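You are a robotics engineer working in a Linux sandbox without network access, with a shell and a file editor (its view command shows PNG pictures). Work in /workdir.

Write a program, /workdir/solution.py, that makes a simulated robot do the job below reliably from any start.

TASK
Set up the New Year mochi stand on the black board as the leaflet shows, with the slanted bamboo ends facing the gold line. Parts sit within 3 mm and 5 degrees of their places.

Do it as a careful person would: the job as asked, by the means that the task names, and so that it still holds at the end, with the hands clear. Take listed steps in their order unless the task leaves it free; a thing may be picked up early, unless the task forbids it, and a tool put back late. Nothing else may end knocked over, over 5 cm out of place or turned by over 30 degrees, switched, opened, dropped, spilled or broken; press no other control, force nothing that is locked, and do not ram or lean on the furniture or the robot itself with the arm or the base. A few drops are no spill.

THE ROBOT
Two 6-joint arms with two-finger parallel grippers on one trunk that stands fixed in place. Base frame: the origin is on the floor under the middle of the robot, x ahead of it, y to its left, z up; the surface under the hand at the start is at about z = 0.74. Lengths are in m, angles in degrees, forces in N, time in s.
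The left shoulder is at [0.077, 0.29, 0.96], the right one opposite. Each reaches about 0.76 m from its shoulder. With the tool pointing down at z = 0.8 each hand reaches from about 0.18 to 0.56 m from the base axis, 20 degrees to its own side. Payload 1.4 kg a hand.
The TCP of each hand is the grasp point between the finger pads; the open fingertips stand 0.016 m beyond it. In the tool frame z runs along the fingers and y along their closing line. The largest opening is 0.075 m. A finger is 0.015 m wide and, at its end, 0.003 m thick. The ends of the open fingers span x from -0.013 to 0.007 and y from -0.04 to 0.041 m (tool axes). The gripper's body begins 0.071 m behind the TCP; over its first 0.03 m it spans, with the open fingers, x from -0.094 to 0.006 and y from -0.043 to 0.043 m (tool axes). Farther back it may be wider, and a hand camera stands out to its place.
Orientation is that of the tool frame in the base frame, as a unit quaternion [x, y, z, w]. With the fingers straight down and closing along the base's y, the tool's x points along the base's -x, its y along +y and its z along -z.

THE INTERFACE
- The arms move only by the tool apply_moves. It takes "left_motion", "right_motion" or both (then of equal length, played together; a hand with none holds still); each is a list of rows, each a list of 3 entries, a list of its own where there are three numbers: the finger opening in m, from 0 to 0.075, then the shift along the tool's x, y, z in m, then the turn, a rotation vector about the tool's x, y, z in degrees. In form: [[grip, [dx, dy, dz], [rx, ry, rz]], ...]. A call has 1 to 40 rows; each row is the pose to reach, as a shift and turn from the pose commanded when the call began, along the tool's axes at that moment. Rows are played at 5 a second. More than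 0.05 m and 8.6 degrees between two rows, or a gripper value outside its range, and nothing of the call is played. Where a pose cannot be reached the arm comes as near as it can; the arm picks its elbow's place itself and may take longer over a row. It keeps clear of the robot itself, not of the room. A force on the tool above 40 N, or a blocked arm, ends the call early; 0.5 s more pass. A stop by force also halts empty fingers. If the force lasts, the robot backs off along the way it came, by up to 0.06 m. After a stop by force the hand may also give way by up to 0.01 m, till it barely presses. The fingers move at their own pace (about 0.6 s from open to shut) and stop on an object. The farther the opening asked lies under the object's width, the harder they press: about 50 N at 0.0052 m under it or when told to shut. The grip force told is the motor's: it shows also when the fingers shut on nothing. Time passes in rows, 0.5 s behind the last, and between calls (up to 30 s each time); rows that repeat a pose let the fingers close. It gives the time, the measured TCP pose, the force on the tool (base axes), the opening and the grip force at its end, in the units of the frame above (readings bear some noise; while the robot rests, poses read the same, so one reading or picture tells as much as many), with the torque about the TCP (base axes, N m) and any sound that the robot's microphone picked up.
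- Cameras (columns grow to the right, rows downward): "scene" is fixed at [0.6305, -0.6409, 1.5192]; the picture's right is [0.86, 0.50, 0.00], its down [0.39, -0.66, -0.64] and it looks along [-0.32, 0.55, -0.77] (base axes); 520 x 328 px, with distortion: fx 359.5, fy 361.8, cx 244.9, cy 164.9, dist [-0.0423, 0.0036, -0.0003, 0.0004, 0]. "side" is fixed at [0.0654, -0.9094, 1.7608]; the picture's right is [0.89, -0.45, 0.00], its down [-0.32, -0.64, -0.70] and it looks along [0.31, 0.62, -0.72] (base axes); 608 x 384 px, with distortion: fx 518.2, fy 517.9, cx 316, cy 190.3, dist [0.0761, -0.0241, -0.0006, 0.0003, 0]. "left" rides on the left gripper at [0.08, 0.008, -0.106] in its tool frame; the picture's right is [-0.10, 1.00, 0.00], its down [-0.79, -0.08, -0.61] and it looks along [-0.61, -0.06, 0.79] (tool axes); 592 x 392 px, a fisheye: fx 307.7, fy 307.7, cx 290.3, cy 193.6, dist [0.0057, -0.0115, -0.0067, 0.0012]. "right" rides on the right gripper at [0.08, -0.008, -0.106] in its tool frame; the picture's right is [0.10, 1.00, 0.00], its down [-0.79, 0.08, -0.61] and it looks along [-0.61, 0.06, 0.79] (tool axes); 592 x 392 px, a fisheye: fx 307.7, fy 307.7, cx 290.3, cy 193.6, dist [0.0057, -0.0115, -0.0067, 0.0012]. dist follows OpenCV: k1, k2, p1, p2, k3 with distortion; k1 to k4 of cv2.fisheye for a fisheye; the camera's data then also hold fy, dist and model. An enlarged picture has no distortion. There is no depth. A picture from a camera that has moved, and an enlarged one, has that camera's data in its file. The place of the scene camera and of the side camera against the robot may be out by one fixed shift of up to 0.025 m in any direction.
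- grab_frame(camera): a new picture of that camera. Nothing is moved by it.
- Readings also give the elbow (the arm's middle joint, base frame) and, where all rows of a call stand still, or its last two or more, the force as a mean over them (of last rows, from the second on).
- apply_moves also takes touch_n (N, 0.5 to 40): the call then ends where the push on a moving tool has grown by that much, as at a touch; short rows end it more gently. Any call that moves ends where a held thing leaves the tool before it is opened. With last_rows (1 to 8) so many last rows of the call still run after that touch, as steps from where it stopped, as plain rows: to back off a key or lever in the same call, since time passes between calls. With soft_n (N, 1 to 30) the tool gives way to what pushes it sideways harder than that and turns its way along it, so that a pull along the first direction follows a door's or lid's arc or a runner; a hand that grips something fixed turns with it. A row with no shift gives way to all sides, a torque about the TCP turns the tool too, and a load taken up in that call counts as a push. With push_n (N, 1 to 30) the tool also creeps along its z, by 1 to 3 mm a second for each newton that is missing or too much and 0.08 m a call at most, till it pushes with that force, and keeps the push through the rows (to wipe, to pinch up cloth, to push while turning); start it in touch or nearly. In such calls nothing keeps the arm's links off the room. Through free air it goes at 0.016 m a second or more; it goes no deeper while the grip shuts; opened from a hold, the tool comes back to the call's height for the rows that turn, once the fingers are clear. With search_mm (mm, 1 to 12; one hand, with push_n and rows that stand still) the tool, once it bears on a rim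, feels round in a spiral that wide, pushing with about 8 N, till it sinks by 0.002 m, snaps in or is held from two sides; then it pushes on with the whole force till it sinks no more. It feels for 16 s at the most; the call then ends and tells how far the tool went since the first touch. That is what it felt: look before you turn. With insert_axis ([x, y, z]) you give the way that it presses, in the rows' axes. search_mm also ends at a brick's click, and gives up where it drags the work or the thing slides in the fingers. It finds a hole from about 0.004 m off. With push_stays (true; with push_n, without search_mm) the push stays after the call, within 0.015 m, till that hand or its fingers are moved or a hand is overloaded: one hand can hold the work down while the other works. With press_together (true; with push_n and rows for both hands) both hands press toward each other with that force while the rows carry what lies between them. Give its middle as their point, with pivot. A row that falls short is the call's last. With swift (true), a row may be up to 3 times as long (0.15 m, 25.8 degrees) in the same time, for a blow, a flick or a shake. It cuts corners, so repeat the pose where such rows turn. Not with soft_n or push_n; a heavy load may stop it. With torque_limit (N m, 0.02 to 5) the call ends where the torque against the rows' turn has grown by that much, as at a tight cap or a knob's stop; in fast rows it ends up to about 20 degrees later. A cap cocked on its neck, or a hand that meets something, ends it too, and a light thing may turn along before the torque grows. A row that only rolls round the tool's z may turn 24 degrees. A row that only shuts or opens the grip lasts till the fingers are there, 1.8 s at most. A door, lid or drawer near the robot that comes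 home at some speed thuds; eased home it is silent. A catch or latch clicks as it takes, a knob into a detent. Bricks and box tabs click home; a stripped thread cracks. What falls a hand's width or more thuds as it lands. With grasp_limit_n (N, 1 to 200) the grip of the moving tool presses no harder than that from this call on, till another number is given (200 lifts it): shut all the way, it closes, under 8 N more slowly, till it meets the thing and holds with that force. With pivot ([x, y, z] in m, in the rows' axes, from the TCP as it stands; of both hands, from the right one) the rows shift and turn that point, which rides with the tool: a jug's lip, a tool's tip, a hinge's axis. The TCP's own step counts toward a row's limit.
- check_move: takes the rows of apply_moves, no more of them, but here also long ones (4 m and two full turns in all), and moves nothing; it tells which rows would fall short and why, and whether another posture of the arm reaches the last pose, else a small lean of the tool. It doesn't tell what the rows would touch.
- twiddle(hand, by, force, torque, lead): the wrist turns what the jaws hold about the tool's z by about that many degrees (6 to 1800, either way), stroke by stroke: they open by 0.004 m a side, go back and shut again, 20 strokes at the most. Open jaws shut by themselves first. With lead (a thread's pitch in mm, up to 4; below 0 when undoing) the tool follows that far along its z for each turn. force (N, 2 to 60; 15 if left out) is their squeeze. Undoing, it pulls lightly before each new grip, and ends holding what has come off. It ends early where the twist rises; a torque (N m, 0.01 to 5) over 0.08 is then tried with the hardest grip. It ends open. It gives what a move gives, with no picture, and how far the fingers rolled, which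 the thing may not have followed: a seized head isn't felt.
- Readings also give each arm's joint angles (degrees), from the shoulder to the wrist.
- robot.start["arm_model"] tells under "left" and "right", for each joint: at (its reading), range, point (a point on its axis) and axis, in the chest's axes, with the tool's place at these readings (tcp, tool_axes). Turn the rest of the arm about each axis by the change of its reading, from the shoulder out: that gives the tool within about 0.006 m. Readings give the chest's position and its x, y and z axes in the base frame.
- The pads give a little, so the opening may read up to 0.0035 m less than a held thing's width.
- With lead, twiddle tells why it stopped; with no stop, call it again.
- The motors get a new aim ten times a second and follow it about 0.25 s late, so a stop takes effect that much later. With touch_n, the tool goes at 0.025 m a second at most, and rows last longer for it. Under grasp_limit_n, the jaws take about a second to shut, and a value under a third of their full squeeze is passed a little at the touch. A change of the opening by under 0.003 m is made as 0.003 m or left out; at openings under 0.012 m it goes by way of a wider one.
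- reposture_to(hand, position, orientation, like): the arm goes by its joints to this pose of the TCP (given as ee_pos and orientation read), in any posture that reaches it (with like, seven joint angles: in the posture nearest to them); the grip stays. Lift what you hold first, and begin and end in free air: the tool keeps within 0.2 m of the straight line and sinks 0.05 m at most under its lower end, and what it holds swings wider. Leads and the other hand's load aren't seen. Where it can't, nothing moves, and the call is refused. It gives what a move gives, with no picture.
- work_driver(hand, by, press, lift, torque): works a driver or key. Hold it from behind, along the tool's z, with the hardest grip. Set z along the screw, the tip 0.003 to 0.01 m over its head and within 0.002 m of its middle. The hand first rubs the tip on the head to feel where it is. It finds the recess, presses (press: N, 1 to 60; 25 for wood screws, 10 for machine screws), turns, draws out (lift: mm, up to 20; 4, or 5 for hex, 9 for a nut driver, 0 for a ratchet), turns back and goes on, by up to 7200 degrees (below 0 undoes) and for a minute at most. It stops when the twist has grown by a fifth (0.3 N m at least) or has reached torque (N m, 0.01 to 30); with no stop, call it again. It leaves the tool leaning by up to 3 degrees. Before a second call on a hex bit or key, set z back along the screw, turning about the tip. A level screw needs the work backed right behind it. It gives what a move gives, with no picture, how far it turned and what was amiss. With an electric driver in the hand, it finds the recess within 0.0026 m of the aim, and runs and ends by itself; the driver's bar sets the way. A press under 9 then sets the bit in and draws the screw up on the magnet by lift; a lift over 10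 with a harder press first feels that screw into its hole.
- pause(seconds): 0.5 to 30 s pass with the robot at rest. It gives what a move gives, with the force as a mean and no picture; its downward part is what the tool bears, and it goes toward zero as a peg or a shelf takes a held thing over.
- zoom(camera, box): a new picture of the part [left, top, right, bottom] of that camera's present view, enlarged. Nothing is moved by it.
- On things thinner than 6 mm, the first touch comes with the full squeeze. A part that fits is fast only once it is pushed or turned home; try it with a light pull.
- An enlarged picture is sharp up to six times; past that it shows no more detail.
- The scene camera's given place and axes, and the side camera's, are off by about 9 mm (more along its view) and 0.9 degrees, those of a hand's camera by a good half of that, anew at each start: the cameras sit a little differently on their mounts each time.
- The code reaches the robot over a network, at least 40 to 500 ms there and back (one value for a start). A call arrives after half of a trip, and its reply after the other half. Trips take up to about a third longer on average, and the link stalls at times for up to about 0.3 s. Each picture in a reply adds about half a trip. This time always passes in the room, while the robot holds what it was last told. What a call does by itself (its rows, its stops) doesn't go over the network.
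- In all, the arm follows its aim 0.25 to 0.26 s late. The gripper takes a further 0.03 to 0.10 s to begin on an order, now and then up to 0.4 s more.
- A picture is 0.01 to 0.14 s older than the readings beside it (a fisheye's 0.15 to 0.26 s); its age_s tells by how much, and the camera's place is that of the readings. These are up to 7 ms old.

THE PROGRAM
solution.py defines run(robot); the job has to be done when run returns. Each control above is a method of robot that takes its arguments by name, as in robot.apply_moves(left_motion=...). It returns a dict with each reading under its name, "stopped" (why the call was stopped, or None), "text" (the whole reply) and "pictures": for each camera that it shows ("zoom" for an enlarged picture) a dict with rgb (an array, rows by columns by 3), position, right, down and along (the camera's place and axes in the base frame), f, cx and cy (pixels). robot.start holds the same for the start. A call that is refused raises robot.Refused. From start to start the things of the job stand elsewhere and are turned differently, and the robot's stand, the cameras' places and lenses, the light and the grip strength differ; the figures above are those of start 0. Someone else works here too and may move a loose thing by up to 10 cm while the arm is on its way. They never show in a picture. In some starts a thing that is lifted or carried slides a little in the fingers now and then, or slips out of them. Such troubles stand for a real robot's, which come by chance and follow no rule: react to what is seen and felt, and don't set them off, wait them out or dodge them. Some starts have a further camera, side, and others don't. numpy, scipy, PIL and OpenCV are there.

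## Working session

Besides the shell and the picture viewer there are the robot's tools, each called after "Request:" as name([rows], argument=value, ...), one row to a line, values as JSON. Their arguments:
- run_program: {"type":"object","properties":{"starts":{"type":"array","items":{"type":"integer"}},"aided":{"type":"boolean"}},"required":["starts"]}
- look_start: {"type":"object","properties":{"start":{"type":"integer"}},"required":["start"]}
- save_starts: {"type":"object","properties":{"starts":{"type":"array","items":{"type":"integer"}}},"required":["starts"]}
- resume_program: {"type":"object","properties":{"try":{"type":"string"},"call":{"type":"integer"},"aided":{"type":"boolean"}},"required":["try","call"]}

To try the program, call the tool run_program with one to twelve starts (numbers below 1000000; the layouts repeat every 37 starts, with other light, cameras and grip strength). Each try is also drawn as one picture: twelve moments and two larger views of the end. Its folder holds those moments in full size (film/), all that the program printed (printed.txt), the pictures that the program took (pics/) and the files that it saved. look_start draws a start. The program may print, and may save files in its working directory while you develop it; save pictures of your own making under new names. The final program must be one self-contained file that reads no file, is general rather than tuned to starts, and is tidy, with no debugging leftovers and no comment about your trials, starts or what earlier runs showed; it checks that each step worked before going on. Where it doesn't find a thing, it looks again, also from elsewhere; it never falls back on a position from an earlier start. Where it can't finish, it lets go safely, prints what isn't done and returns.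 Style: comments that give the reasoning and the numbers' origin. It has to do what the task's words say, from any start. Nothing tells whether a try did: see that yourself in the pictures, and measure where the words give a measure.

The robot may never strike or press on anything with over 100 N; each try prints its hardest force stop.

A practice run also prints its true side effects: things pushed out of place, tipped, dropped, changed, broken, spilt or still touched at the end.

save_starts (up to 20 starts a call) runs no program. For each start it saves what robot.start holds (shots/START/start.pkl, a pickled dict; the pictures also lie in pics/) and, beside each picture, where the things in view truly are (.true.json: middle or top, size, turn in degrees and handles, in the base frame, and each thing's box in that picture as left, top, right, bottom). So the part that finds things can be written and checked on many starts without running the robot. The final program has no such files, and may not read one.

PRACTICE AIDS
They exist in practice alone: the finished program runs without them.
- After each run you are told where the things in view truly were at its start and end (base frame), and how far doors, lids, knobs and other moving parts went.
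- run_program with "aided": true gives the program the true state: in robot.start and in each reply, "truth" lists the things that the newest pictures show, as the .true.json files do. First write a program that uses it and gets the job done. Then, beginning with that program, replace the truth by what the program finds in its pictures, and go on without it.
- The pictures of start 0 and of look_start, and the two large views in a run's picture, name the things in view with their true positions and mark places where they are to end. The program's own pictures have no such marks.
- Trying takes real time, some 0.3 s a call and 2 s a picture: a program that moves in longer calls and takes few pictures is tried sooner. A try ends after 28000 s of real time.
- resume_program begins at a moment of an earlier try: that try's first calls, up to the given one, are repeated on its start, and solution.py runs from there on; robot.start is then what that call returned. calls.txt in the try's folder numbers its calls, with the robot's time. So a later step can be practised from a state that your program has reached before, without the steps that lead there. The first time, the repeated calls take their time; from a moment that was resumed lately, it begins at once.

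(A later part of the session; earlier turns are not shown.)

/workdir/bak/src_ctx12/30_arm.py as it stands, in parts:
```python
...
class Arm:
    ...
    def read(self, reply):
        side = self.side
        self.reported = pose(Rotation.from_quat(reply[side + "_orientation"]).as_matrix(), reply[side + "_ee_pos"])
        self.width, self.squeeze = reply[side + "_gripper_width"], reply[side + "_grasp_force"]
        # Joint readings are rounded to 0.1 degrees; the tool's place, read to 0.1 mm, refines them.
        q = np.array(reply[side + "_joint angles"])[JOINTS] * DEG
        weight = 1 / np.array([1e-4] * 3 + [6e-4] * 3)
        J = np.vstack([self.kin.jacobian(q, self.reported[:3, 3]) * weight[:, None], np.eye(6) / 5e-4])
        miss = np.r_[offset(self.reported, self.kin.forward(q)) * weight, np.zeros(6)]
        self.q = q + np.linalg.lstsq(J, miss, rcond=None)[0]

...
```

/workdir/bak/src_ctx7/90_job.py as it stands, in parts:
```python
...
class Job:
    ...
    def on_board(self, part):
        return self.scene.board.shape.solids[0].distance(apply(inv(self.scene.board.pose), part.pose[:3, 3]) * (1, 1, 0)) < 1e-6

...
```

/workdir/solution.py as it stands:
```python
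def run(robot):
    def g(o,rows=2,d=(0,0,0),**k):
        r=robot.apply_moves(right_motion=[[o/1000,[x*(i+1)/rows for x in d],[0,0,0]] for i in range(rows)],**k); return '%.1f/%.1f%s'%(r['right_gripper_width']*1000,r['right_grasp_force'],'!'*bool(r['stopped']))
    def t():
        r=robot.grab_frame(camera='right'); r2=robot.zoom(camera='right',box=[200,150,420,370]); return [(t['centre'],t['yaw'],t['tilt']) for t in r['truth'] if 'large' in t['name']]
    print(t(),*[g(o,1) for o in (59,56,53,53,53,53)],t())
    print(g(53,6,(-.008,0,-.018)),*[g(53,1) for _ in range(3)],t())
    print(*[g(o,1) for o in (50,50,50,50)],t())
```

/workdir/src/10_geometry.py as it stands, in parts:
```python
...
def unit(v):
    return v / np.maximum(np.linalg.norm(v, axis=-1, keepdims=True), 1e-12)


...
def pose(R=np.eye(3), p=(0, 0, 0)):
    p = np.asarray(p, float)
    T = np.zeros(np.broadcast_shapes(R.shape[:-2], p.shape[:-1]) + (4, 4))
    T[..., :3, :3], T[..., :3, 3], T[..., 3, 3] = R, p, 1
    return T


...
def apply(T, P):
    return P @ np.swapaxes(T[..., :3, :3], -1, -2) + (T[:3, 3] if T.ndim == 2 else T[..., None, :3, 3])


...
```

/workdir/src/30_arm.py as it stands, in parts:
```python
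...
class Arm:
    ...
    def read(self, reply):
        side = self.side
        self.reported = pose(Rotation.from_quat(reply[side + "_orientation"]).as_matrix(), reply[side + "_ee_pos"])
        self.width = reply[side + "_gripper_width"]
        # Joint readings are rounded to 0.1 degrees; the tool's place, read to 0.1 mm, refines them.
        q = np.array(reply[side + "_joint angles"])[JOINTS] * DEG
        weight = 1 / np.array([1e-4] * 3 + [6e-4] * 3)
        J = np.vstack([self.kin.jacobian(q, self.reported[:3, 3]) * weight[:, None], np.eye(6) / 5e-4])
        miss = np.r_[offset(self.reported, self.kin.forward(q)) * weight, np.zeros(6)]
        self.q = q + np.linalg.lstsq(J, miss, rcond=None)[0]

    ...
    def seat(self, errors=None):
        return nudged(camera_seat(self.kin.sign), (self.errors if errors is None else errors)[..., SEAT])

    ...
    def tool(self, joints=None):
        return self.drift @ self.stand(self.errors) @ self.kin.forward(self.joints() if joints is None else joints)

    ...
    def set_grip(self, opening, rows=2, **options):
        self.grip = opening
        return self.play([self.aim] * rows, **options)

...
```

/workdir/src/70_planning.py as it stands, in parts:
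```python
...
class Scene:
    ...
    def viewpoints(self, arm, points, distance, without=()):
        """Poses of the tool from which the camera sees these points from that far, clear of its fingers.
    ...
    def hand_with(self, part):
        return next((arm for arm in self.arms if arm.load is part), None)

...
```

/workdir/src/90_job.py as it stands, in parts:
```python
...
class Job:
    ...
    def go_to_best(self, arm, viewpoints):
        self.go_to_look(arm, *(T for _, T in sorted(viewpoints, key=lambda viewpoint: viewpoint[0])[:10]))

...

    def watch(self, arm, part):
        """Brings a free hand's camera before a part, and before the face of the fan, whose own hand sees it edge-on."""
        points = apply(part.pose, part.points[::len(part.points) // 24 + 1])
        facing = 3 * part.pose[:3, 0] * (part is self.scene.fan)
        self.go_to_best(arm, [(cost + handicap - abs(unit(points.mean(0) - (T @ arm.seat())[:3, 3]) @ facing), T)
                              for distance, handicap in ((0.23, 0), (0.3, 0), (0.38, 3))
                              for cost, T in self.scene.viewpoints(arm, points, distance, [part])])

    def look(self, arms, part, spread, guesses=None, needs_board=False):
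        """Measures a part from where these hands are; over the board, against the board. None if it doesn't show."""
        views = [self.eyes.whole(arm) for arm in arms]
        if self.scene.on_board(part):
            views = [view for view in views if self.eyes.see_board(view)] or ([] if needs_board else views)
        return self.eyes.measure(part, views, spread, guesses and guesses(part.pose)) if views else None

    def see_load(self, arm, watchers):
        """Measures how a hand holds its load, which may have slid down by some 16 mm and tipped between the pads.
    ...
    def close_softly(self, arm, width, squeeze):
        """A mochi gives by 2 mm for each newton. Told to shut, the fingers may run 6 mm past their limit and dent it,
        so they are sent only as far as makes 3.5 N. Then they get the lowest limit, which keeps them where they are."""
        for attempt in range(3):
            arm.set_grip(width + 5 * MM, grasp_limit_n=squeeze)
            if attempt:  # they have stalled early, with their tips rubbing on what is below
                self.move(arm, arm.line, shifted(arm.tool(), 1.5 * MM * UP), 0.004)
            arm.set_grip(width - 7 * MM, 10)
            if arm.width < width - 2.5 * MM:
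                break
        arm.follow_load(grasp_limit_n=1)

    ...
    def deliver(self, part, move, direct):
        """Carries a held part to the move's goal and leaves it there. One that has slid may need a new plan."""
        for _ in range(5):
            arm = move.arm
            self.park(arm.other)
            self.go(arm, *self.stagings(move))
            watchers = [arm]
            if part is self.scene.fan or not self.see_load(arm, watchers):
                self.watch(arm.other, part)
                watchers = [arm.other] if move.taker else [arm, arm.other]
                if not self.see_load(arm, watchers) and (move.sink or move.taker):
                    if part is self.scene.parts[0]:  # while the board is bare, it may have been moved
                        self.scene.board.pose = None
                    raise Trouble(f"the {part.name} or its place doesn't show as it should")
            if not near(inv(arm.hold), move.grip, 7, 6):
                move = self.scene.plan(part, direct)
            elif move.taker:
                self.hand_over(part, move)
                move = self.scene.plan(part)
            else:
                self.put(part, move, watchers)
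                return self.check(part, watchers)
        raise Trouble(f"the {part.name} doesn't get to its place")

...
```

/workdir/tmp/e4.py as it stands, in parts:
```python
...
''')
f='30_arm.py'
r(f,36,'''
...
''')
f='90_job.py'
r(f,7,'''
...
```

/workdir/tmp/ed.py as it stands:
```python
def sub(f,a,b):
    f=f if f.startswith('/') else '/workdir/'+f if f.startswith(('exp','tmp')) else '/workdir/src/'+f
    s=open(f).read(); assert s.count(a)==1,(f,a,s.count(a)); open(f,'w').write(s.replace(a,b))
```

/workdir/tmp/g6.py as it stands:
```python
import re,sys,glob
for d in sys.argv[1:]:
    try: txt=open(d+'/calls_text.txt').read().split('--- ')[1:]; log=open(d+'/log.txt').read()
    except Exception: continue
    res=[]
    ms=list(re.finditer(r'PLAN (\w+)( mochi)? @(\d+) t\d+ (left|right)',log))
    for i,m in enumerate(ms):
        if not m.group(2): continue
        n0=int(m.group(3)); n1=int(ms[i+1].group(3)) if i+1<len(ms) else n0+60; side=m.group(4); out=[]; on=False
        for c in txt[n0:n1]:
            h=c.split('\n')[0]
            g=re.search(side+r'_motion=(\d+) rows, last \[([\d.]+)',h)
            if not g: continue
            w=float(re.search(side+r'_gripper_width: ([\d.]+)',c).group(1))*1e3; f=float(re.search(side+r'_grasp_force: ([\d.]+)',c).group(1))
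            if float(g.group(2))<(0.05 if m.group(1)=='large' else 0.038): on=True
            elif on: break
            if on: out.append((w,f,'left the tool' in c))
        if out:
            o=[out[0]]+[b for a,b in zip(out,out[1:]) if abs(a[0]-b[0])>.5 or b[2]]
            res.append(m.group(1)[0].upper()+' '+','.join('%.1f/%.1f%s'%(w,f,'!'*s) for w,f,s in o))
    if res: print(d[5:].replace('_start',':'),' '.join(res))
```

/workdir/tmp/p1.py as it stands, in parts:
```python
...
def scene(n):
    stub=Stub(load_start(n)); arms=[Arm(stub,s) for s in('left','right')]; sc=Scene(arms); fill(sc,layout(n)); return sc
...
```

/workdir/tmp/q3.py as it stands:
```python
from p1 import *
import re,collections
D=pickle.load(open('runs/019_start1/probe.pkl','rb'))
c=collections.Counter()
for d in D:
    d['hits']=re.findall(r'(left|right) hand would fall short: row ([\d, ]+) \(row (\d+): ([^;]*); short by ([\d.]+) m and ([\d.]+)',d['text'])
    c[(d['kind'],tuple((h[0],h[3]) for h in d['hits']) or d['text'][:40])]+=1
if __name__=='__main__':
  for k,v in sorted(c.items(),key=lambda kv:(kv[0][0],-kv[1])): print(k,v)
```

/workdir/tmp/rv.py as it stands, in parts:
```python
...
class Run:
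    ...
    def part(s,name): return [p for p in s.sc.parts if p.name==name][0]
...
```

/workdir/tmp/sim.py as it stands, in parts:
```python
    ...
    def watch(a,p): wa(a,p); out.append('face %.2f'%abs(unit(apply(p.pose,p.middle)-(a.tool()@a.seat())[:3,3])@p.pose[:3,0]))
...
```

```bash
cd /workdir; awk '/PLAN large/,/PLAN small/' runs/042_start226/log.txt | grep -v '  board' | cut -c1-170 | head -90; python3 tmp/g6.py runs/04[0-2]_* | cut -c1-330
```

```text
PLAN large mochi @71 t146 right cost 1.0 20/35  > 19/59 goal [-0.0, 0.0, 52.0] 
  measure large mochi @75 t161 q0.95 n137 [-2.2 -1.0 4.7 | 0.1 -0.1 0.0] est-truth -0.7 -0.1 z1.7 yaw 0.0 lean 0.1/0
  approach @76 t166 [0.3 0.7 0.5 | -0.0 -0.2 0.1]
  measure large mochi @78 t166 q0.97 n137 [-0.2 -0.8 0.0 | -0.1 -0.0 -0.0] est-truth -0.9 -0.9 z1.8 yaw 0.0 lean 0.2/0
  grip @79 t169 62.0 -> 62.3 mm 0.0 N
   !! stopped 80 stopped in row 8 (right hand): the held thing left the tool; the commanded pose is now the measured one
  grip @80 t172 50.0 -> 50.2 mm 1.3 N
  grip @81 t173 45.2 -> 50.2 mm 0.2 N
  await @81 t173 50.2 mm 0.2 N
  measure large mochi @85 t180 q0.95 n96 [2.2 0.6 -1.6 | -0.5 -1.7 0.0] est-truth 2.3 1.1 z-0.9 yaw 0.0 lean 1.0/1
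  measure large mochi @88 t183 q0.92 n96 [2.2 0.7 -1.7 | -0.7 -1.8 0.0] est-truth 2.8 1.2 z-0.4 yaw 0.0 lean 0.2/2
  approach @89 t188 [-0.9 -0.7 -1.7 | -0.1 0.3 0.1]
  nudge [-0.5 -0.6 -1.5 | -0.0 0.2 0.1]
  SEATED [-0.5 -0.6 1.5 | -0.0 0.2 0.1]
  grip @91 t191 71.0 -> 71.4 mm 0.0 N
  measure large mochi @94 t193 q0.73 n100 [-1.4 -1.3 -0.1 | 4.9 -3.0 0.0] est-truth -1.1 -1.3 z0.4 yaw 0.0 lean 5.8/0
  MISPLACED large mochi 1.15
PLAN large mochi @94 t193 right cost 1.0 25/68  > 19/59 goal [-0.0, 0.0, 52.0] 
  measure large mochi @97 t200 q0.91 n121 [1.1 0.2 -0.0 | -8.2 0.1 -0.4] est-truth -0.0 0.7 z0.4 yaw 0.0 lean 4.4/0
PLAN large mochi @97 t200 right cost 0.9 5/25  > 10/46 goal [-0.0, 0.0, 52.0] 
  measure large mochi @100 t208 q0.88 n121 [-1.5 -0.9 0.0 | -4.9 9.6 -0.8] est-truth 0.4 0.7 z0.4 yaw 0.0 lean 10.7/0
PLAN large mochi @100 t208 right cost 0.8 9/45  > 19/60 goal [-0.0, 0.0, 52.0] 
  measure large mochi @103 t216 q0.66 n137 [1.7 1.0 0.1 | -4.3 -7.1 1.6] est-truth 0.6 2.6 z0.5 yaw 0.0 lean 12.6/0
PLAN large mochi @103 t216 right cost 0.8 7/41  > 19/60 goal [-0.0, 0.0, 52.0] 
  measure large mochi @106 t222 q0.89 n139 [-0.8 -1.0 0.0 | 8.2 2.6 -0.5] est-truth 0.4 -0.0 z0.5 yaw 0.0 lean 4.8/0
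PLAN large mochi @106 t222 right cost 0.8 15/50  > 19/60 goal [-0.0, 0.0, 52.0] 
  measure large mochi @109 t228 q0.76 n137 [0.3 0.4 0.0 | 0.8 -2.7 0.2] est-truth 0.2 0.2 z0.5 yaw 0.0 lean 3.6/0
  approach @110 t234 [-0.3 -0.4 -0.4 | -0.1 -0.1 -0.0]
  measure large mochi @112 t234 q0.88 n137 [0.3 0.9 0.0 | 0.4 -0.1 0.0] est-truth 0.4 1.0 z0.5 yaw 0.0 lean 3.3/0
  grip @113 t236 62.0 -> 61.2 mm 0.1 N
  grip @114 t240 50.0 -> 51.7 mm 1.9 N
  grip @115 t241 46.7 -> 51.7 mm 1.7 N
  await @115 t241 51.7 mm 1.7 N
  measure large mochi @119 t248 q0.92 n94 [2.0 0.8 -1.0 | -0.7 -0.8 0.0] est-truth 3.0 1.4 z0.9 yaw 0.0 lean 0.9/2
  measure large mochi @122 t251 q0.93 n94 [2.1 0.9 -1.0 | -0.6 -0.9 0.0] est-truth 2.9 1.2 z1.1 yaw 0.0 lean 0.4/3
  approach @123 t255 [-1.7 -0.7 -2.6 | -0.0 0.5 -0.0]
  nudge [-0.3 -0.6 -2.6 | 0.0 0.1 0.5]
  nudge [0.1 -0.5 -2.6 | 0.1 -0.0 -0.2]
  nudge [0.3 -0.5 -2.7 | 0.2 -0.1 -0.9]
  nudge [0.4 -0.7 -3.1 | 0.2 -0.1 -1.0]
  SEATED [0.4 -0.7 -0.1 | 0.2 -0.1 -1.0]
  grip @128 t264 71.0 -> 70.7 mm 0.0 N
  measure large mochi @131 t266 q0.88 n140 [-1.5 -2.4 -0.0 | -1.3 3.9 0.0] est-truth -0.6 0.2 z0.5 yaw 0.0 lean 4.1/0
  MISPLACED large mochi 0.82
PLAN large mochi @131 t266 right cost 0.8 16/56  > 19/60 goal [-0.0, 0.0, 52.0] 
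  measure large mochi @134 t272 q0.88 n137 [0.3 0.5 -0.0 | 2.2 3.5 -0.2] est-truth 0.5 0.2 z0.5 yaw 0.0 lean 7.4/0
  approach @135 t278 [-2.7 -1.2 -0.7 | -0.3 0.0 0.1]
  measure large mochi @137 t278 q0.88 n137 [0.4 -0.2 0.0 | 0.0 -1.5 -0.0] est-truth 0.5 0.1 z0.5 yaw 0.0 lean 5.9/0
  nudge [-2.6 -0.6 -0.8 | -0.3 1.5 0.1]
  nudge [-2.4 -0.6 -1.0 | -0.2 1.4 0.5]
  grip @140 t284 62.0 -> 61.6 mm 0.1 N
  grip @141 t287 50.0 -> 51.3 mm 1.1 N
  grip @142 t288 46.3 -> 51.3 mm 1.7 N
  await @142 t288 51.3 mm 1.7 N
  measure large mochi @146 t293 q0.95 n99 [2.8 0.6 -2.0 | -0.0 -2.4 0.0] est-truth 3.2 0.1 z1.3 yaw 0.0 lean 2.1/5
  measure large mochi @149 t297 q0.97 n100 [2.9 0.6 -2.3 | -0.1 -2.5 0.0] est-truth 3.3 0.3 z1.3 yaw 0.0 lean 0.2/4
  approach @150 t301 [-1.2 -1.0 -2.4 | -0.2 0.3 0.1]
  nudge [-1.0 -0.6 -2.2 | -0.0 0.3 -0.2]
  nudge [-1.0 -0.7 -2.5 | 0.1 0.4 -0.3]
  nudge [1.0 0.3 -2.6 | 0.3 -0.1 -0.3]
  nudge [1.7 0.3 -2.9 | 0.3 -0.2 1.0]
  measure large mochi @157 t310 q0.95 n99 [2.6 0.7 -2.0 | 0.1 -1.7 -0.0] est-truth 3.3 0.8 z0.2 yaw 0.0 lean 1.0/3
  approach @158 t315 [-1.1 0.4 -2.4 | 0.1 0.3 -0.1]
  nudge [-0.6 -0.7 -1.6 | -0.3 0.2 0.8]
  nudge [-0.4 -0.2 -1.6 | -0.1 0.0 -0.7]
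  SEATED [-0.4 -0.2 1.4 | -0.1 0.0 -0.7]
  grip @161 t319 71.0 -> 71.4 mm 0.0 N
  measure large mochi @164 t322 q0.84 n134 [-2.4 1.9 -0.1 | 3.8 4.2 0.0] est-truth 0.3 0.3 z0.4 yaw 0.0 lean 5.7/0
  MISPLACED large mochi 1.14
PLAN large mochi @164 t322 right cost 0.8 14/44  > 19/60 goal [-0.0, 0.0, 52.0] 
  measure large mochi @167 t328 q0.91 n137 [0.3 -0.3 0.1 | -2.4 3.1 0.4] est-truth 1.2 0.5 z0.5 yaw 0.0 lean 7.5/0
  approach @168 t334 [1.7 0.4 0.9 | 0.2 -0.7 0.0]
  measure large mochi @170 t334 q0.82 n137 [0.1 -0.1 0.0 | -1.0 -1.1 0.1] est-truth 1.1 0.6 z0.5 yaw 0.0 lean 6.2/0
  grip @171 t337 62.0 -> 61.2 mm 0.1 N
  grip @172 t340 50.0 -> 50.9 mm 2.2 N
  grip @173 t341 45.9 -> 50.9 mm 2.6 N
  await @173 t341 50.9 mm 2.6 N
  measure large mochi @177 t346 q0.96 n102 [3.1 1.1 -1.5 | 0.5 -2.7 0.0] est-truth 2.8 1.3 z2.6 yaw 0.0 lean 2.3/6
  approach @178 t351 [-1.6 -0.6 -3.0 | -0.1 0.1 0.2]
  nudge [-0.0 0.4 -0.5 | 0.0 0.0 0.3]
  SEATED [-0.0 0.4 2.5 | 0.0 0.0 0.3]
  grip @180 t354 71.0 -> 71.1 mm 0.0 N
  measure large mochi @183 t357 q0.68 n137 [-1.6 -1.0 -0.0 | -0.4 2.2 0.0] est-truth -1.0 0.3 z0.5 yaw 0.0 lean 2.3/0
  MISPLACED large mochi 0.47
PLAN small mochi @183 t357 right cost 0.7 19/50  > 19/58 goal [-1.0, -0.0, 76.0] 
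040:154 L 49.5/2.2 L 46.3/3.6 S 39.1/1.6 S 35.8/4.7!
040:160 L 49.9/3.0 S 34.8/4.8!
040:165 L 51.4/2.2 S 36.7/3.4
040:166 L 50.5/1.3 S 36.6/4.1
040:167 L 50.3/2.2 L 49.0/2.3 S 38.0/2.4
040:187 L 50.6/2.6 L 51.2/1.6 L 50.6/1.8 L 50.9/1.4 L 50.6/1.5 S 36.2/4.8
040:189 L 49.4/3.3 S 37.4/3.7
041:162 L 50.3/1.9 S 36.7/2.9
041:165 L 51.4/2.1 S 37.4/3.4
041:222 L 51.0/2.6 S 37.8/2.2 S 39.2/1.5 S 36.2/3.6!
041:225 L 48.7/2.8 S 37.0/2.5 S 36.5/3.5
041:228 L 50.6/2.4 S 39.2/1.8
041:231 L 50.6/1.9 S 36.1/2.8
042:223 L 49.3/4.2 S 39.7/1.2 S 36.3/4.5
042:224 L 51.5/1.5 S 38.2/2.1
042:226 L 50.2/0.2 L 51.7/1.7 L 51.3/1.7 L 50.9/2.6 S 39.5/2.2 S 36.9/2.2
042:227 L 49.3/3.5 S 37.0/2.4 S 35.7/4.7! S 39.3/2.2 S 36.7/2.1 S 36.5/2.9
042:229 L 50.5/1.3 S 39.0/2.4 S 37.5/2.2
042:230 L 50.2/1.7,44.1/0.0!,36.9/0.0,30.8/0.0,23.9/0.0,17.9/0.0,0.0/9.9 L 49.8/2.9 S 37.2/2.8 S 37.2/3.3 S 38.0/2.3 S 37.6/2.5
042:232 L 50.6/1.9 L 50.5/1.5 L 49.0/2.0 L 50.4/1.2 S 36.9/1.6 S 37.7/2.8
042:233 L 49.9/3.0 S 36.2/3.3! S 38.1/2.9
```

```bash
cd /workdir; ls exp tmp | tr '\n' ' '; echo; sed -n 1,150p src/50_shapes.py | grep -n -A14 'def mochi_shape\|def squashed'; cat build.py; for r in 043 044 045 046 047 048 049; do echo == $r; cat runs/${r}_*/printed.txt | cut -c1-300 | head -20; done
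```

```text
exp: base.py e1.py e2.py e3.py e4.py e5.py e6.py g1.py g5.py g7.py hook.py log.py model.py probe.py vis.py x1.py x2.py x3.py x4.py x5.py x6.py x7.py x8.py x9.py  tmp: X.pkl a.png a.txt b.png b.txt bfit.py c5.py cal.pkl cal1.pkl cal1.py cal11.pkl cal13.pkl cal14.pkl cal16.pkl cal19.pkl cal2.py cal3.pkl cal3.py cal4.pkl cal5.pkl cal6.pkl cal7.pkl cal8.pkl ch.pkl checks.pkl d1.py d2.py d3.py d4.py d5.py d6.py e1.py e10.py e2.py e20.py e21.py e22.py e23.py e3.py e4.py e5.py e6.py e7.py e8.py ed.py err2.pkl f1.py f2.py f3.py f4.py f5.py f6.py f7.py f8.py f9.py fa.txt fall.py fall.txt fb.txt fr.py fs.sh g.py g1.py g5.py g6.py h1.py h10.py h11.py h12.py h13.py h14.py h15.py h16.py h17.py h2.py h3.py h4.py h5.py h6.py h7.py h8.py h9.py i1.py i10.py i11.py i2.py i3.py i4.py i5.py i6.py i7.py i8.py i9.py ins.pkl j1.py j2.py j3.py k1.pkl k1.py lay.py m1.py m2.py m3.py m4.py m5.py moves.pkl mv.py n1.py n2.py n3.py n4.py n5.py n6.py n7.py n7_021_start0.pkl n7_021_start5.pkl n8.py n8_021_start0.pkl n8_021_start5.pkl n8b.py o.png o1 o1.txt o2 o2.txt o3.py o4.py p1.py p2.py p3.py p4.py pa.txt parts.py pb.txt q1.py q10.py q11.py q2.py q3.py q4.py q5.py q6.py q7.py q8.py q9.py r.py r1.py r2.py rv.py s.png s1.png s7.png shapes0.py show.py sim.py snap.py sumr.py t1.py t10.py t11.py t2.py t3.py t4.py t5.py t6.py t7.py t8.py t9.py unused.py v.png v1.py v2.py v3.py w1.py ws.py z1.py z2.py z3.py z4.py z5.py 
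56:def mochi_shape(radius, height):
57-    """Two quarter ellipses that meet at 0.45 of the height, between a flat foot and a flat top."""
58-    arc = np.linspace(0, np.pi / 2, 7)
59-    profile = [(0.89 + 0.11 * np.cos(a), 0.45 - 0.375 * np.sin(a)) for a in arc[::2]]
60-    profile += [(0.52 + 0.48 * np.cos(a), 0.45 + 0.567 * np.sin(a)) for a in arc[1:]]
61-    body = lathe(np.array(profile) * (radius, height), sides=40)
62-    return Shape([body], outlines=[(body, PALE)], step=1.5)
63-
64-
65:def squashed(shape, direction, ratio):
66-    """A mochi in the grip: it narrows along the closing line and keeps its other sizes."""
67-    body = Solid(shape.corners @ (np.eye(3) - (1 - ratio) * np.outer(direction, direction)))
68-    return Shape([body], outlines=[(body, PALE)], step=1.5)
69-
70-
71-def orange_shape():
72-    body = lathe([(9.7, 0), (15.4, 9.9), (15.55, 15.75), (12.6, 22.65), (8.4, 24.5)], sides=40)
73-    leaf = Solid(MM * np.array([(s * half, -along, z) for along, half in ((0, 0), (5, 4.05), (11.1, 3.6), (15.1, 0))
74-                                for s in (1, -1) for z in (25.8, 26.4)]))
75-    return Shape([body, leaf], outlines=[(body, WARM), (leaf, GREEN)], step=1)
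76-
77-
78-def posy_shape():
79-    pot = lathe([(18, 0), (18, 29.4), (17.3, 30.1)], sides=32)
import sys,glob
def build(files,out='solution.py'):
    open(out,'w').write(''.join(open(f).read() for f in files))
if __name__=='__main__':
    build(sys.argv[1:] or sorted(glob.glob('src/*.py')))
== 043
== 044
== 045
0.0623 0.1
0.0502 0.8 stopped in row 8 (right hand): the held thing left the tool; the commanded pose is now the measured one
== 046
58.5/0.1@70.4 54.7/0.6@71.9 52.8/1.6@73.4 50.5/1.4!@75.2 50.5/1.0@76.2 50.5/1.3@77.3
70.3/0.1@78.7 60.4/0.1@80.4 59.3/0.0@82.0 55.5/0.1@83.0 51.7/0.3@84.6 50.9/14.7@86.1 48.3/1.5@87.2 48.3/1.8@88.2
70.3/0.1@89.6
2.5 74.9/0.2@92.7 30.0/0.0@96.4 30.0/0.2@97.4 30.0/0.1@98.4 30.0/0.0@99.5 30.0/0.0@0.5
1 74.5/0.1@2.4 28.5/0.0@6.2 28.5/0.1@7.3 28.5/0.1@8.3 28.5/0.1@9.4 28.5/0.1@10.4
5 74.5/0.0@12.2 28.5/0.0@16.1 28.5/0.0@17.2 28.5/0.1@18.2 28.5/0.0@19.3 28.5/0.1@20.3
74.9/0.0@22.2
== 047
58.5/0.1@70.4 54.7/0.6@71.9 52.8/1.6@73.4 50.5/1.4!@75.2 50.5/1.0@76.2 50.5/1.3@77.3
70.3/0.1@78.7
== 048
58.5/0.1@70.4 54.7/0.6@71.9 52.8/1.6@73.4 52.8/1.8@74.4
69.9/0.1@75.9
== 049
[([0.378, -0.321, 0.751], -11.0, 0)] 58.5/0.0 54.7/0.4 53.2/1.7 53.2/1.6 53.2/1.2 53.2/1.9 [([0.378, -0.319, 0.751], -10.0, 0)]
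52.8/1.4 52.8/1.4 52.8/1.3 52.8/1.5 [([0.366, -0.32, 0.757], -10.0, 2)]
47.9/2.1! 48.6/1.9 48.6/2.6 48.6/2.1 [([0.37, -0.32, 0.752], -2.0, 0)]
```

```bash
cd /workdir; cp -r src bak/src_ctx16; export PYTHONPATH=$PYTHONPATH:/workdir/tmp; python3 - <<'E'
from ed import sub
sub('30_arm.py','''        self.width = reply[side + "_gripper_width"]
''','''        self.width, self.squeeze = reply[side + "_gripper_width"], reply[side + "_grasp_force"]
''')
sub('90_job.py','''        """A mochi gives by 2 mm for each newton. Told to shut, the fingers may run 6 mm past their limit and dent it,
        so they are sent only as far as makes 3.5 N. Then they get the lowest limit, which keeps them where they are."""
''','''        """A mochi gives by 2 mm for each newton. Told to shut, the fingers may run 6 mm past their limit and dent it,
        so they are sent only 4 mm in, and a step farther if that makes less than the 1 N that carries it safely.
        Then they get the lowest limit, which keeps them where they are."""
''')
sub('90_job.py','''            arm.set_grip(width - 7 * MM, 10)
            if arm.width < width - 2.5 * MM:
                break
''','''            arm.set_grip(width - 4 * MM, 10)
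            if arm.squeeze < 1:
                arm.set_grip(width - 7 * MM, 6)
            if arm.width < width - 2 * MM:
                break
''')
sub('90_job.py','''        """Brings a free hand's camera before a part, and before the face of the fan, whose own hand sees it edge-on."""
        points = apply(part.pose, part.points[::len(part.points) // 24 + 1])
        facing = 3 * part.pose[:3, 0] * (part is self.scene.fan)
''','''        """Brings a free hand's camera before a part: before the face of the fan, whose own hand sees it edge-on,
        and for any other held part across its own hand's line of sight."""
        points, hand = apply(part.pose, part.points[::len(part.points) // 24 + 1]), self.scene.hand_with(part)
        facing = 3 * (part.pose[:3, 0] if part is self.scene.fan else hand.tool()[:3, 1] if hand else np.zeros(3))
''')
sub('90_job.py','''            watchers = [arm]
            if part is self.scene.fan or not self.see_load(arm, watchers):
''','''            # One camera can be 4 mm wrong about the distance of a round part, and no mouth guides that into its place.
            watchers, unguided = [arm], not part.sink and self.scene.on_board(part)
            if part is self.scene.fan or unguided or not self.see_load(arm, watchers):
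''')
E
cat tmp/sim.py | head -60; grep -n "class Trouble" -A12 src/*.py
```

```text
# the whole job with perfect arms and eyes: tests plans and ways
from q4 import *
def dry(n,jit=0,seed=0,prep=None):
    job=Job(Stub(load_start(n))); sc=job.scene; fill(sc,layout(n)); out=[]; rng=np.random.default_rng(seed)
    if sc.leaflet.pose is None: sc.leaflet.pose=standing(sc.board.pose[0,3]+.25,sc.board.pose[1,3]+(.07 if n in(16,18) else -.03),.74)
    if sc.holder.pose is None: job.note(sc.fan,sc.fan.pose)
    if jit:
        for p in rng.choice(sc.parts,jit,replace=False):
            if p is sc.fan: continue
            for _ in range(50):
                a=rng.uniform(0,7); T=shifted(p.pose,rng.uniform(.03,.1)*np.array([np.cos(a),np.sin(a),0]))@standing(0,0,0,rng.uniform(-.5,.5))
                if distances(apply(T,p.points),0,sc.bodies([p]))[1:].min()>.015 and .3<T[0,3]<.69: p.pose=T; break
    if prep: out.append(prep(job,rng))
    lim={('fore','fore'):150,('fore','wrist'):135,('fore','roll'):125,('wrist','wrist'):118,('roll','wrist'):112,('fing','fore'):58,('fore','palm'):65,('fing','upper'):135,('palm','upper'):135,('cam','upper'):110,('fing','wrist'):52,('palm','wrist'):45,('cam','fore'):50,('cam','wrist'):30}
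    tt=[0]
    def mk(a):
        a.errors=np.zeros(30)
        def follow(path,rest=0):
            if a.room(np.asarray(path)).min() < -3 * DEG: raise Trouble('reach')
            o=a.other; tt[0]+=.2*(len(path)+rest)+.5
            if not near(o.tool(),lookout(o,*PARK),30,30):
                for q in np.asarray(path)[::-3]:
                    P=pairs(*((q,o.q,a.grip,o.grip) if a is job.arms[0] else (o.q,q,o.grip,a.grip)))
                    bad=[(k,round(P[k]/MM)) for k in lim if P[k]<lim[k]*MM]
                    if bad: out.append('GUARD%s'%bad); break
            a.q=a.aim=np.array(path[-1]); a.width=a.grip if a.load is None else a.width
        def set_grip(o,rows=2,**k):
            a.grip=o; a.width=max(o,getattr(job,"w",0)) if (o==0 or job.closing) else o; a.squeeze=3 if a.width>o else 0
        a.relax=lambda:None; job.closing=False; a.follow=follow; a.set_grip=set_grip; a.astray=False; a.q=a.aim=a.joints_for(lookout(a,*PARK))
    for a in job.arms: mk(a)
    job.survey=lambda:None
    job.eyes.whole=job.eyes.see_board=lambda *a:None; job.eyes.measure=lambda p,*a:p.pose
    r0=job.recover
    def recover(t): out.append('TROUBLE %s'%t); r0(t)
    job.recover=recover
    def look(arms,part,*a,**k):
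        sc.things(); return part.pose
    job.look=look
    g0=job.grasp
    def grasp(part,move): job.w=move.width-(5 if 'mochi' in part.name else 1)*MM; job.closing=True; g0(part,move); job.closing=False
    job.grasp=grasp; job.seated=lambda *a:True
    p0=sc.plan
    def plan(p,*a,**k):
        m=p0(p,*a,**k); out.append('%s%s%s %.1f'%(p.name[:3],'H' if m.taker else '*' if m.goal[2,3]<.7405 else '',m.arm.side[0],m.cost)); return m
    sc.plan=plan
    w0=sc.way
    def way(a,g):
        r=w0(a,g)
        if r is not None and r[1]<TRAVEL_SPEED: out.append('tight')
        return r
    sc.way=way
    wa=job.watch
    def watch(a,p): wa(a,p); out.append('face %.2f'%abs(unit(apply(p.pose,p.middle)-(a.tool()@a.seat())[:3,3])@p.pose[:3,0]))
    job.watch=watch
    t0=time.time()
    try: out+=job.work()
    except Trouble as e: out.append('TROUBLE %s'%e)
    print(n,seed,'%.0fs/%.0fs'%(time.time()-t0,tt[0]),' | '.join(out),'OK' if all(p.done for p in sc.parts) else 'NOT DONE',flush=True)
    return job
if __name__=='__main__':
src/10_geometry.py:29:class Trouble(Exception):
src/10_geometry.py-30-    """A step did not work; the text says what was seen or felt."""
src/10_geometry.py-31-
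src/10_geometry.py-32-
src/10_geometry.py-33-class NoGrip(Trouble):
src/10_geometry.py-34-    """Every grip is out of reach, or something is in its way."""
src/10_geometry.py-35-
src/10_geometry.py-36-
src/10_geometry.py-37-class Lost(Trouble):
src/10_geometry.py-38-    """A part has to be looked for."""
src/10_geometry.py-39-
src/10_geometry.py-40-    def __init__(self, part, how):
src/10_geometry.py-41-        super().__init__(f"the {part.name} {how}")
```

```bash
cd /workdir; export PYTHONPATH=$PYTHONPATH:/workdir/tmp; python3 build.py; python3 - <<'E'
s=open('tmp/sim.py').read()
old="def watch(a,p): wa(a,p); out.append('face %.2f'%abs(unit(apply(p.pose,p.middle)-(a.tool()@a.seat())[:3,3])@p.pose[:3,0]))"
new='''def watch(a,p):
        wa(a,p); s=[apply(p.pose,p.middle)-(b.tool()@b.seat())[:3,3] for b in (a,a.other)]
        out.append('W%d/%d/%d'%(np.arccos(unit(s[0][:2])@unit(s[1][:2]))/DEG,np.arcsin(-unit(s[0])[2])/DEG,np.linalg.norm(s[0])/MM))'''
open('tmp/sim.py','w').write(s.replace(old,new))
E
head -20 tmp/q4.py | cut -c1-200; (python3 tmp/sim.py 0 1 2 3 4 5 6 7 8 9 > tmp/a.txt 2>&1 &  python3 tmp/sim.py 10 11 12 13 14 15 16 17 18 19 > tmp/b.txt 2>&1; wait); cat tmp/a.txt tmp/b.txt | cut -c1-330
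```

```text
from q3 import *
sc=scene(1); L,R=sc.arms
for a in (L,R): a.errors=np.zeros(30)
def segs(a,qq):
    T,P,_=a.kin.links(qq)
    return dict(upper=(P[1],P[2]),fore=(P[2],P[3]),wrist=(P[3],P[4]),roll=(P[4],apply(T,np.array([-0.044,0,-0.1]))))
def groups(a,qq,g):
    T=a.kin.forward(qq); S={k:('seg',np.linspace(*v,25)) for k,v in segs(a,qq).items()}
    S['fing']=('sol',np.vstack([apply(T@pose(p=(0,s*g/2,0)),FP[i]) for i,s in enumerate((1,-1))]))
    S['palm']=('sol',apply(T,PP)); S['cam']=('sol',apply(T,CP)); return S
FP=[np.vstack([s.surface(5*MM) for s in f]) for f in FINGERS]; PP=PALM[0].surface(8*MM); CP=CAMERA[0].surface(8*MM)
from scipy.spatial import cKDTree
def pairs(ql,qr,gl,gr):
    A,B=groups(L,ql,gl),groups(R,qr,gr); out={}
    for b,(_,pb) in B.items():
        t=cKDTree(pb)
        for a,(_,pa) in A.items():
            k=tuple(sorted((a,b))); out[k]=min(out.get(k,9),t.query(pa)[0].min())
    return out
if __name__=='__main__':
0 0 18s/243s pedl 0.3 | disr 0.1 | larr 0.7 | W80/15/302 | smar 0.5 | W130/16/303 | orar 0.8 | W25/16/299 | fanr 0.3 | W100/31/315 | posl 1.3 | posr 0.5 OK
1 0 15s/274s pedl 0.2 | disl 0.1 | larr 0.8 | W103/15/301 | smar 0.6 | W104/16/302 | oral 0.9 | W38/16/300 | fanHr 3.0 | W70/21/310 | fanl 0.4 | W98/31/315 | posl 0.5 | posr 0.6 OK
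2 0 16s/276s pedl 0.3 | disl 0.2 | larr 0.7 | W92/15/302 | smar 0.5 | W129/16/296 | orar 0.5 | W122/16/299 | fanHr 2.9 | W138/23/240 | fanl 0.4 | W107/31/315 | posl 1.6 | posr 0.6 OK
3 0 16s/238s pedl 0.2 | disl 0.1 | larr 0.7 | W106/15/301 | smar 0.6 | W105/16/299 | orar 0.6 | W98/16/299 | fanr 0.3 | W120/21/310 | posl 0.5 | posr 1.1 OK
4 0 23s/294s pedr 0.2 | disl 0.2 | larr 0.7 | W106/16/295 | smar 0.5 | W116/16/298 | orar 0.7 | W145/16/299 | fanl 1.3 | W107/32/245 | pos*l 1.7 | posl 0.5 | pos*r 1.7 | posr 0.5 OK
5 0 16s/302s pedr 0.2 | disl 0.4 | larr 0.7 | W93/16/295 | smar 0.6 | W116/16/299 | orar 2.0 | W25/16/299 | fanHr 4.2 | W150/23/240 | fanl 1.0 | tight | W107/23/240 | posl 0.6 | pos*r 1.8 | posr 0.5 OK
6 0 22s/290s pedl 2.2 | disl 0.1 | larr 0.8 | W99/16/295 | smar 0.6 | W104/16/302 | orar 0.6 | W109/16/299 | fanHr 3.0 | W78/21/310 | fanl 0.4 | W98/31/315 | pos*r 1.8 | posr 0.6 | posl 0.7 OK
7 0 22s/263s pedl 0.2 | disl 0.1 | larr 0.7 | W107/15/298 | smar 0.5 | W118/16/299 | orar 1.3 | W138/16/379 | fanr 0.3 | W120/21/310 | pos*l 1.8 | posl 0.5 | posr 1.4 OK
8 0 16s/249s pedr 0.2 | disl 0.2 | larr 0.7 | W106/15/301 | smar 0.5 | W118/16/299 | orar 0.5 | W135/16/299 | fanr 0.4 | W10/21/310 | posl 0.5 | posr 0.6 OK
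9 0 26s/270s pedl 0.2 | disl 0.1 | larr 0.8 | W106/15/296 | smar 0.5 | W117/16/302 | orar 0.5 | W111/16/299 | fanr 0.5 | W88/21/310 | posr 0.5 | pos*r 1.8 | posl 0.5 OK
10 0 18s/243s pedl 0.3 | disl 0.2 | larr 0.7 | W105/15/302 | smar 0.5 | W117/16/302 | orar 0.5 | W135/16/299 | fanr 0.7 | W93/21/310 | posl 0.6 | posr 0.9 OK
11 0 17s/289s pedl 0.3 | disl 0.1 | larr 0.8 | W93/16/295 | smar 0.6 | W104/16/303 | orar 0.7 | W50/16/379 | fanHr 2.8 | W138/21/310 | fanl 0.4 | tight | W107/21/310 | posl 0.5 | pos*r 1.8 | posr 0.5 OK
12 0 21s/304s pedl 0.2 | disl 0.1 | larr 0.8 | W104/16/295 | smal 0.6 | W116/16/298 | oral 0.7 | W63/16/300 | fanHr 3.0 | W70/21/310 | fanl 0.4 | W98/31/315 | posl 1.0 | pos*r 1.7 | posl 0.5 OK
13 0 23s/316s pedl 0.2 | disl 0.1 | larr 0.7 | W93/16/295 | smar 0.5 | W130/16/297 | orar 0.6 | W88/16/299 | fanHr 3.9 | W125/23/240 | fanl 0.3 | W107/31/315 | pos*l 1.7 | posl 0.5 | pos*r 1.8 | posr 0.5 OK
14 0 21s/276s pedr 0.2 | disl 0.1 | larr 1.5 | W19/25/302 | smar 0.5 | W116/16/303 | orar 0.5 | W111/16/299 | fanr 0.4 | W120/21/310 | pos*l 1.7 | posl 0.5 | posr 2.3 OK
15 0 15s/297s pedr 0.2 | disl 0.4 | larr 0.8 | W94/15/296 | smar 0.6 | W117/16/298 | orar 0.5 | W98/16/299 | fanHr 3.0 | W125/23/240 | fanl 1.0 | tight | W107/23/240 | posl 0.6 | pos*r 1.8 | posr 0.5 OK
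16 0 22s/269s pedl 0.2 | disl 0.1 | larr 1.2 | tight | W92/15/297 | smar 0.5 | W116/16/302 | orar 1.1 | W76/16/299 | fanr 0.4 | W132/21/310 | pos*l 1.7 | posl 0.5 | posr 0.5 OK
17 0 22s/280s pedl 0.2 | disl 0.1 | larr 0.8 | W93/15/296 | smar 0.6 | W104/16/296 | orar 0.8 | W109/16/299 | fanHr 2.9 | W153/23/240 | fanl 0.4 | tight | W107/21/310 | posr 1.0 | tight | posl 0.6 OK
18 0 15s/267s pedl 0.2 | disl 0.2 | larr 0.8 | W93/15/302 | smal 0.6 | W103/16/297 | oral 0.7 | W62/16/380 | fanr 0.6 | W107/21/310 | posl 0.6 | pos*r 1.9 | posr 0.5 OK
19 0 18s/264s pedl 0.2 | disl 0.2 | larl 0.8 | W93/15/303 | smal 0.5 | W104/16/297 | oral 0.8 | W52/16/300 | fanl 0.9 | W120/21/310 | posl 0.5 | pos*r 1.8 | posr 0.5 OK
```

```bash
cd /workdir; export PYTHONPATH=$PYTHONPATH:/workdir/tmp; python3 - <<'E'
from ed import sub
s=open('src/90_job.py').read()
a=s.index('    def watch(self'); b=s.index('    def look(self')
new='''    def watch(self, arm, part):
        """Brings a free hand's camera before a part. Its own hand sees a held fan edge-on, so that is looked at from
        before its face; any other held part from some 30 degrees above, across its own hand's line of sight."""
        points, hand = apply(part.pose, part.points[::len(part.points) // 24 + 1]), self.scene.hand_with(part)

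        def sight(arm, tool):
            return unit(points.mean(0) - (tool @ arm.seat())[:3, 3])

        facing, downward = part.pose[:3, 0] * (part is self.scene.fan), np.zeros(3)
        if hand and part is not self.scene.fan:
            facing, downward = unit(np.cross(UP, sight(hand, hand.tool()))), -0.6 * UP
        self.go_to_best(arm, [(cost + handicap - 3 * (abs(sight(arm, T) @ facing) + sight(arm, T) @ downward), T)
                              for distance, handicap in ((0.23, 0), (0.3, 0), (0.38, 3))
                              for cost, T in self.scene.viewpoints(arm, points, distance, [part])])

'''
open('src/90_job.py','w').write(s[:a]+new+s[b:])
E
python3 build.py; (python3 tmp/sim.py 0 1 2 3 4 5 6 7 8 9 > tmp/a.txt 2>&1 &  python3 tmp/sim.py 10 11 12 13 14 15 16 17 18 19 > tmp/b.txt 2>&1; wait); cat tmp/a.txt tmp/b.txt | sed 's/ped.*| lar/lar/; s/| fan.* \(OK\|NOT DONE\)/\1/' | cut -c1-330
```

```text
0 0 18s/244s larr 0.7 | W80/15/302 | smar 0.5 | W130/16/303 | orar 0.8 | W25/26/299 OK
1 0 16s/274s larr 0.8 | W103/15/301 | smar 0.6 | W104/16/302 | oral 0.9 | W38/16/300 OK
2 0 16s/276s larr 0.7 | W92/15/302 | smar 0.5 | W129/16/296 | orar 0.5 | W122/16/299 OK
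3 0 17s/238s larr 0.7 | W106/15/301 | smar 0.6 | W105/16/299 | orar 0.6 | W98/16/299 OK
4 0 23s/294s larr 0.7 | W106/16/295 | smar 0.5 | W116/16/298 | orar 0.7 | W145/16/299 OK
5 0 16s/303s larr 0.7 | W93/16/295 | smar 0.6 | W116/16/299 | orar 2.0 | W38/16/299 OK
6 0 20s/290s larr 0.8 | W99/16/295 | smar 0.6 | W104/16/302 | orar 0.6 | W109/16/299 OK
7 0 22s/263s larr 0.7 | W107/15/298 | smar 0.5 | W118/16/299 | orar 1.3 | W163/16/379 OK
8 0 18s/249s larr 0.7 | W106/15/301 | smar 0.5 | W118/16/299 | orar 0.5 | W135/16/299 OK
9 0 26s/270s larr 0.8 | W106/15/296 | smar 0.5 | W117/16/302 | orar 0.5 | W111/16/299 OK
10 0 18s/243s larr 0.7 | W105/15/302 | smar 0.5 | W117/16/302 | orar 0.5 | W135/16/299 OK
11 0 18s/289s larr 0.8 | W93/16/295 | smar 0.6 | W104/16/303 | orar 0.7 | W50/16/379 OK
12 0 21s/304s larr 0.8 | W104/16/295 | smal 0.6 | W116/16/298 | oral 0.7 | W63/16/300 OK
13 0 24s/316s larr 0.7 | W93/16/295 | smar 0.5 | W130/16/297 | orar 0.6 | W88/16/299 OK
14 0 21s/274s larr 1.5 | W41/25/301 | smar 0.5 | W116/16/303 | orar 0.5 | W111/16/299 OK
15 0 15s/297s larr 0.8 | W94/15/296 | smar 0.6 | W117/16/298 | orar 0.5 | W98/16/299 OK
16 0 23s/271s larr 1.2 | tight | W92/15/297 | smar 0.5 | W91/16/303 | orar 1.1 | W76/16/299 OK
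17 0 23s/280s larr 0.8 | W93/15/296 | smar 0.6 | W104/16/296 | orar 0.8 | W109/16/299 OK
18 0 16s/267s larr 0.8 | W93/15/302 | smal 0.6 | W103/16/297 | oral 0.7 | W62/16/380 OK
19 0 19s/264s larl 0.8 | W93/15/303 | smal 0.5 | W104/16/297 | oral 0.8 | W52/16/300 OK
```

```bash
cd /workdir; export PYTHONPATH=$PYTHONPATH:/workdir/tmp; python3 - <<'E'
s=open('src/90_job.py').read()
a=s.index('    def watch(self'); b=s.index('    def look(self')
new='''    def watch(self, arm, part):
        """Brings a free hand's camera before a part: before the face of the fan, whose own hand sees it edge-on,
        and for any other held part across its own hand's line of sight."""
        points, hand = apply(part.pose, part.points[::len(part.points) // 24 + 1]), self.scene.hand_with(part)
        facing = 3 * (part.pose[:3, 0] if part is self.scene.fan else hand.tool()[:3, 1] if hand else np.zeros(3))
        self.go_to_best(arm, [(cost + handicap - abs(unit(points.mean(0) - (T @ arm.seat())[:3, 3]) @ facing), T)
                              for distance, handicap in ((0.23, 0), (0.3, 0), (0.38, 3))
                              for cost, T in self.scene.viewpoints(arm, points, distance, [part])])

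'''
open('src/90_job.py','w').write(s[:a]+new+s[b:])
E
cat > exp/stack.py <<'E'
_adv=Job.advance
def _advance(self):
    if self.scene.board.pose is not None and self.scene.due() is self.scene.fan: return True
    return _adv(self)
Job.advance=_advance
E
python3 build.py src/*.py exp/hook.py exp/stack.py; python3 -c "import solution"
```

```text
(no output)
```

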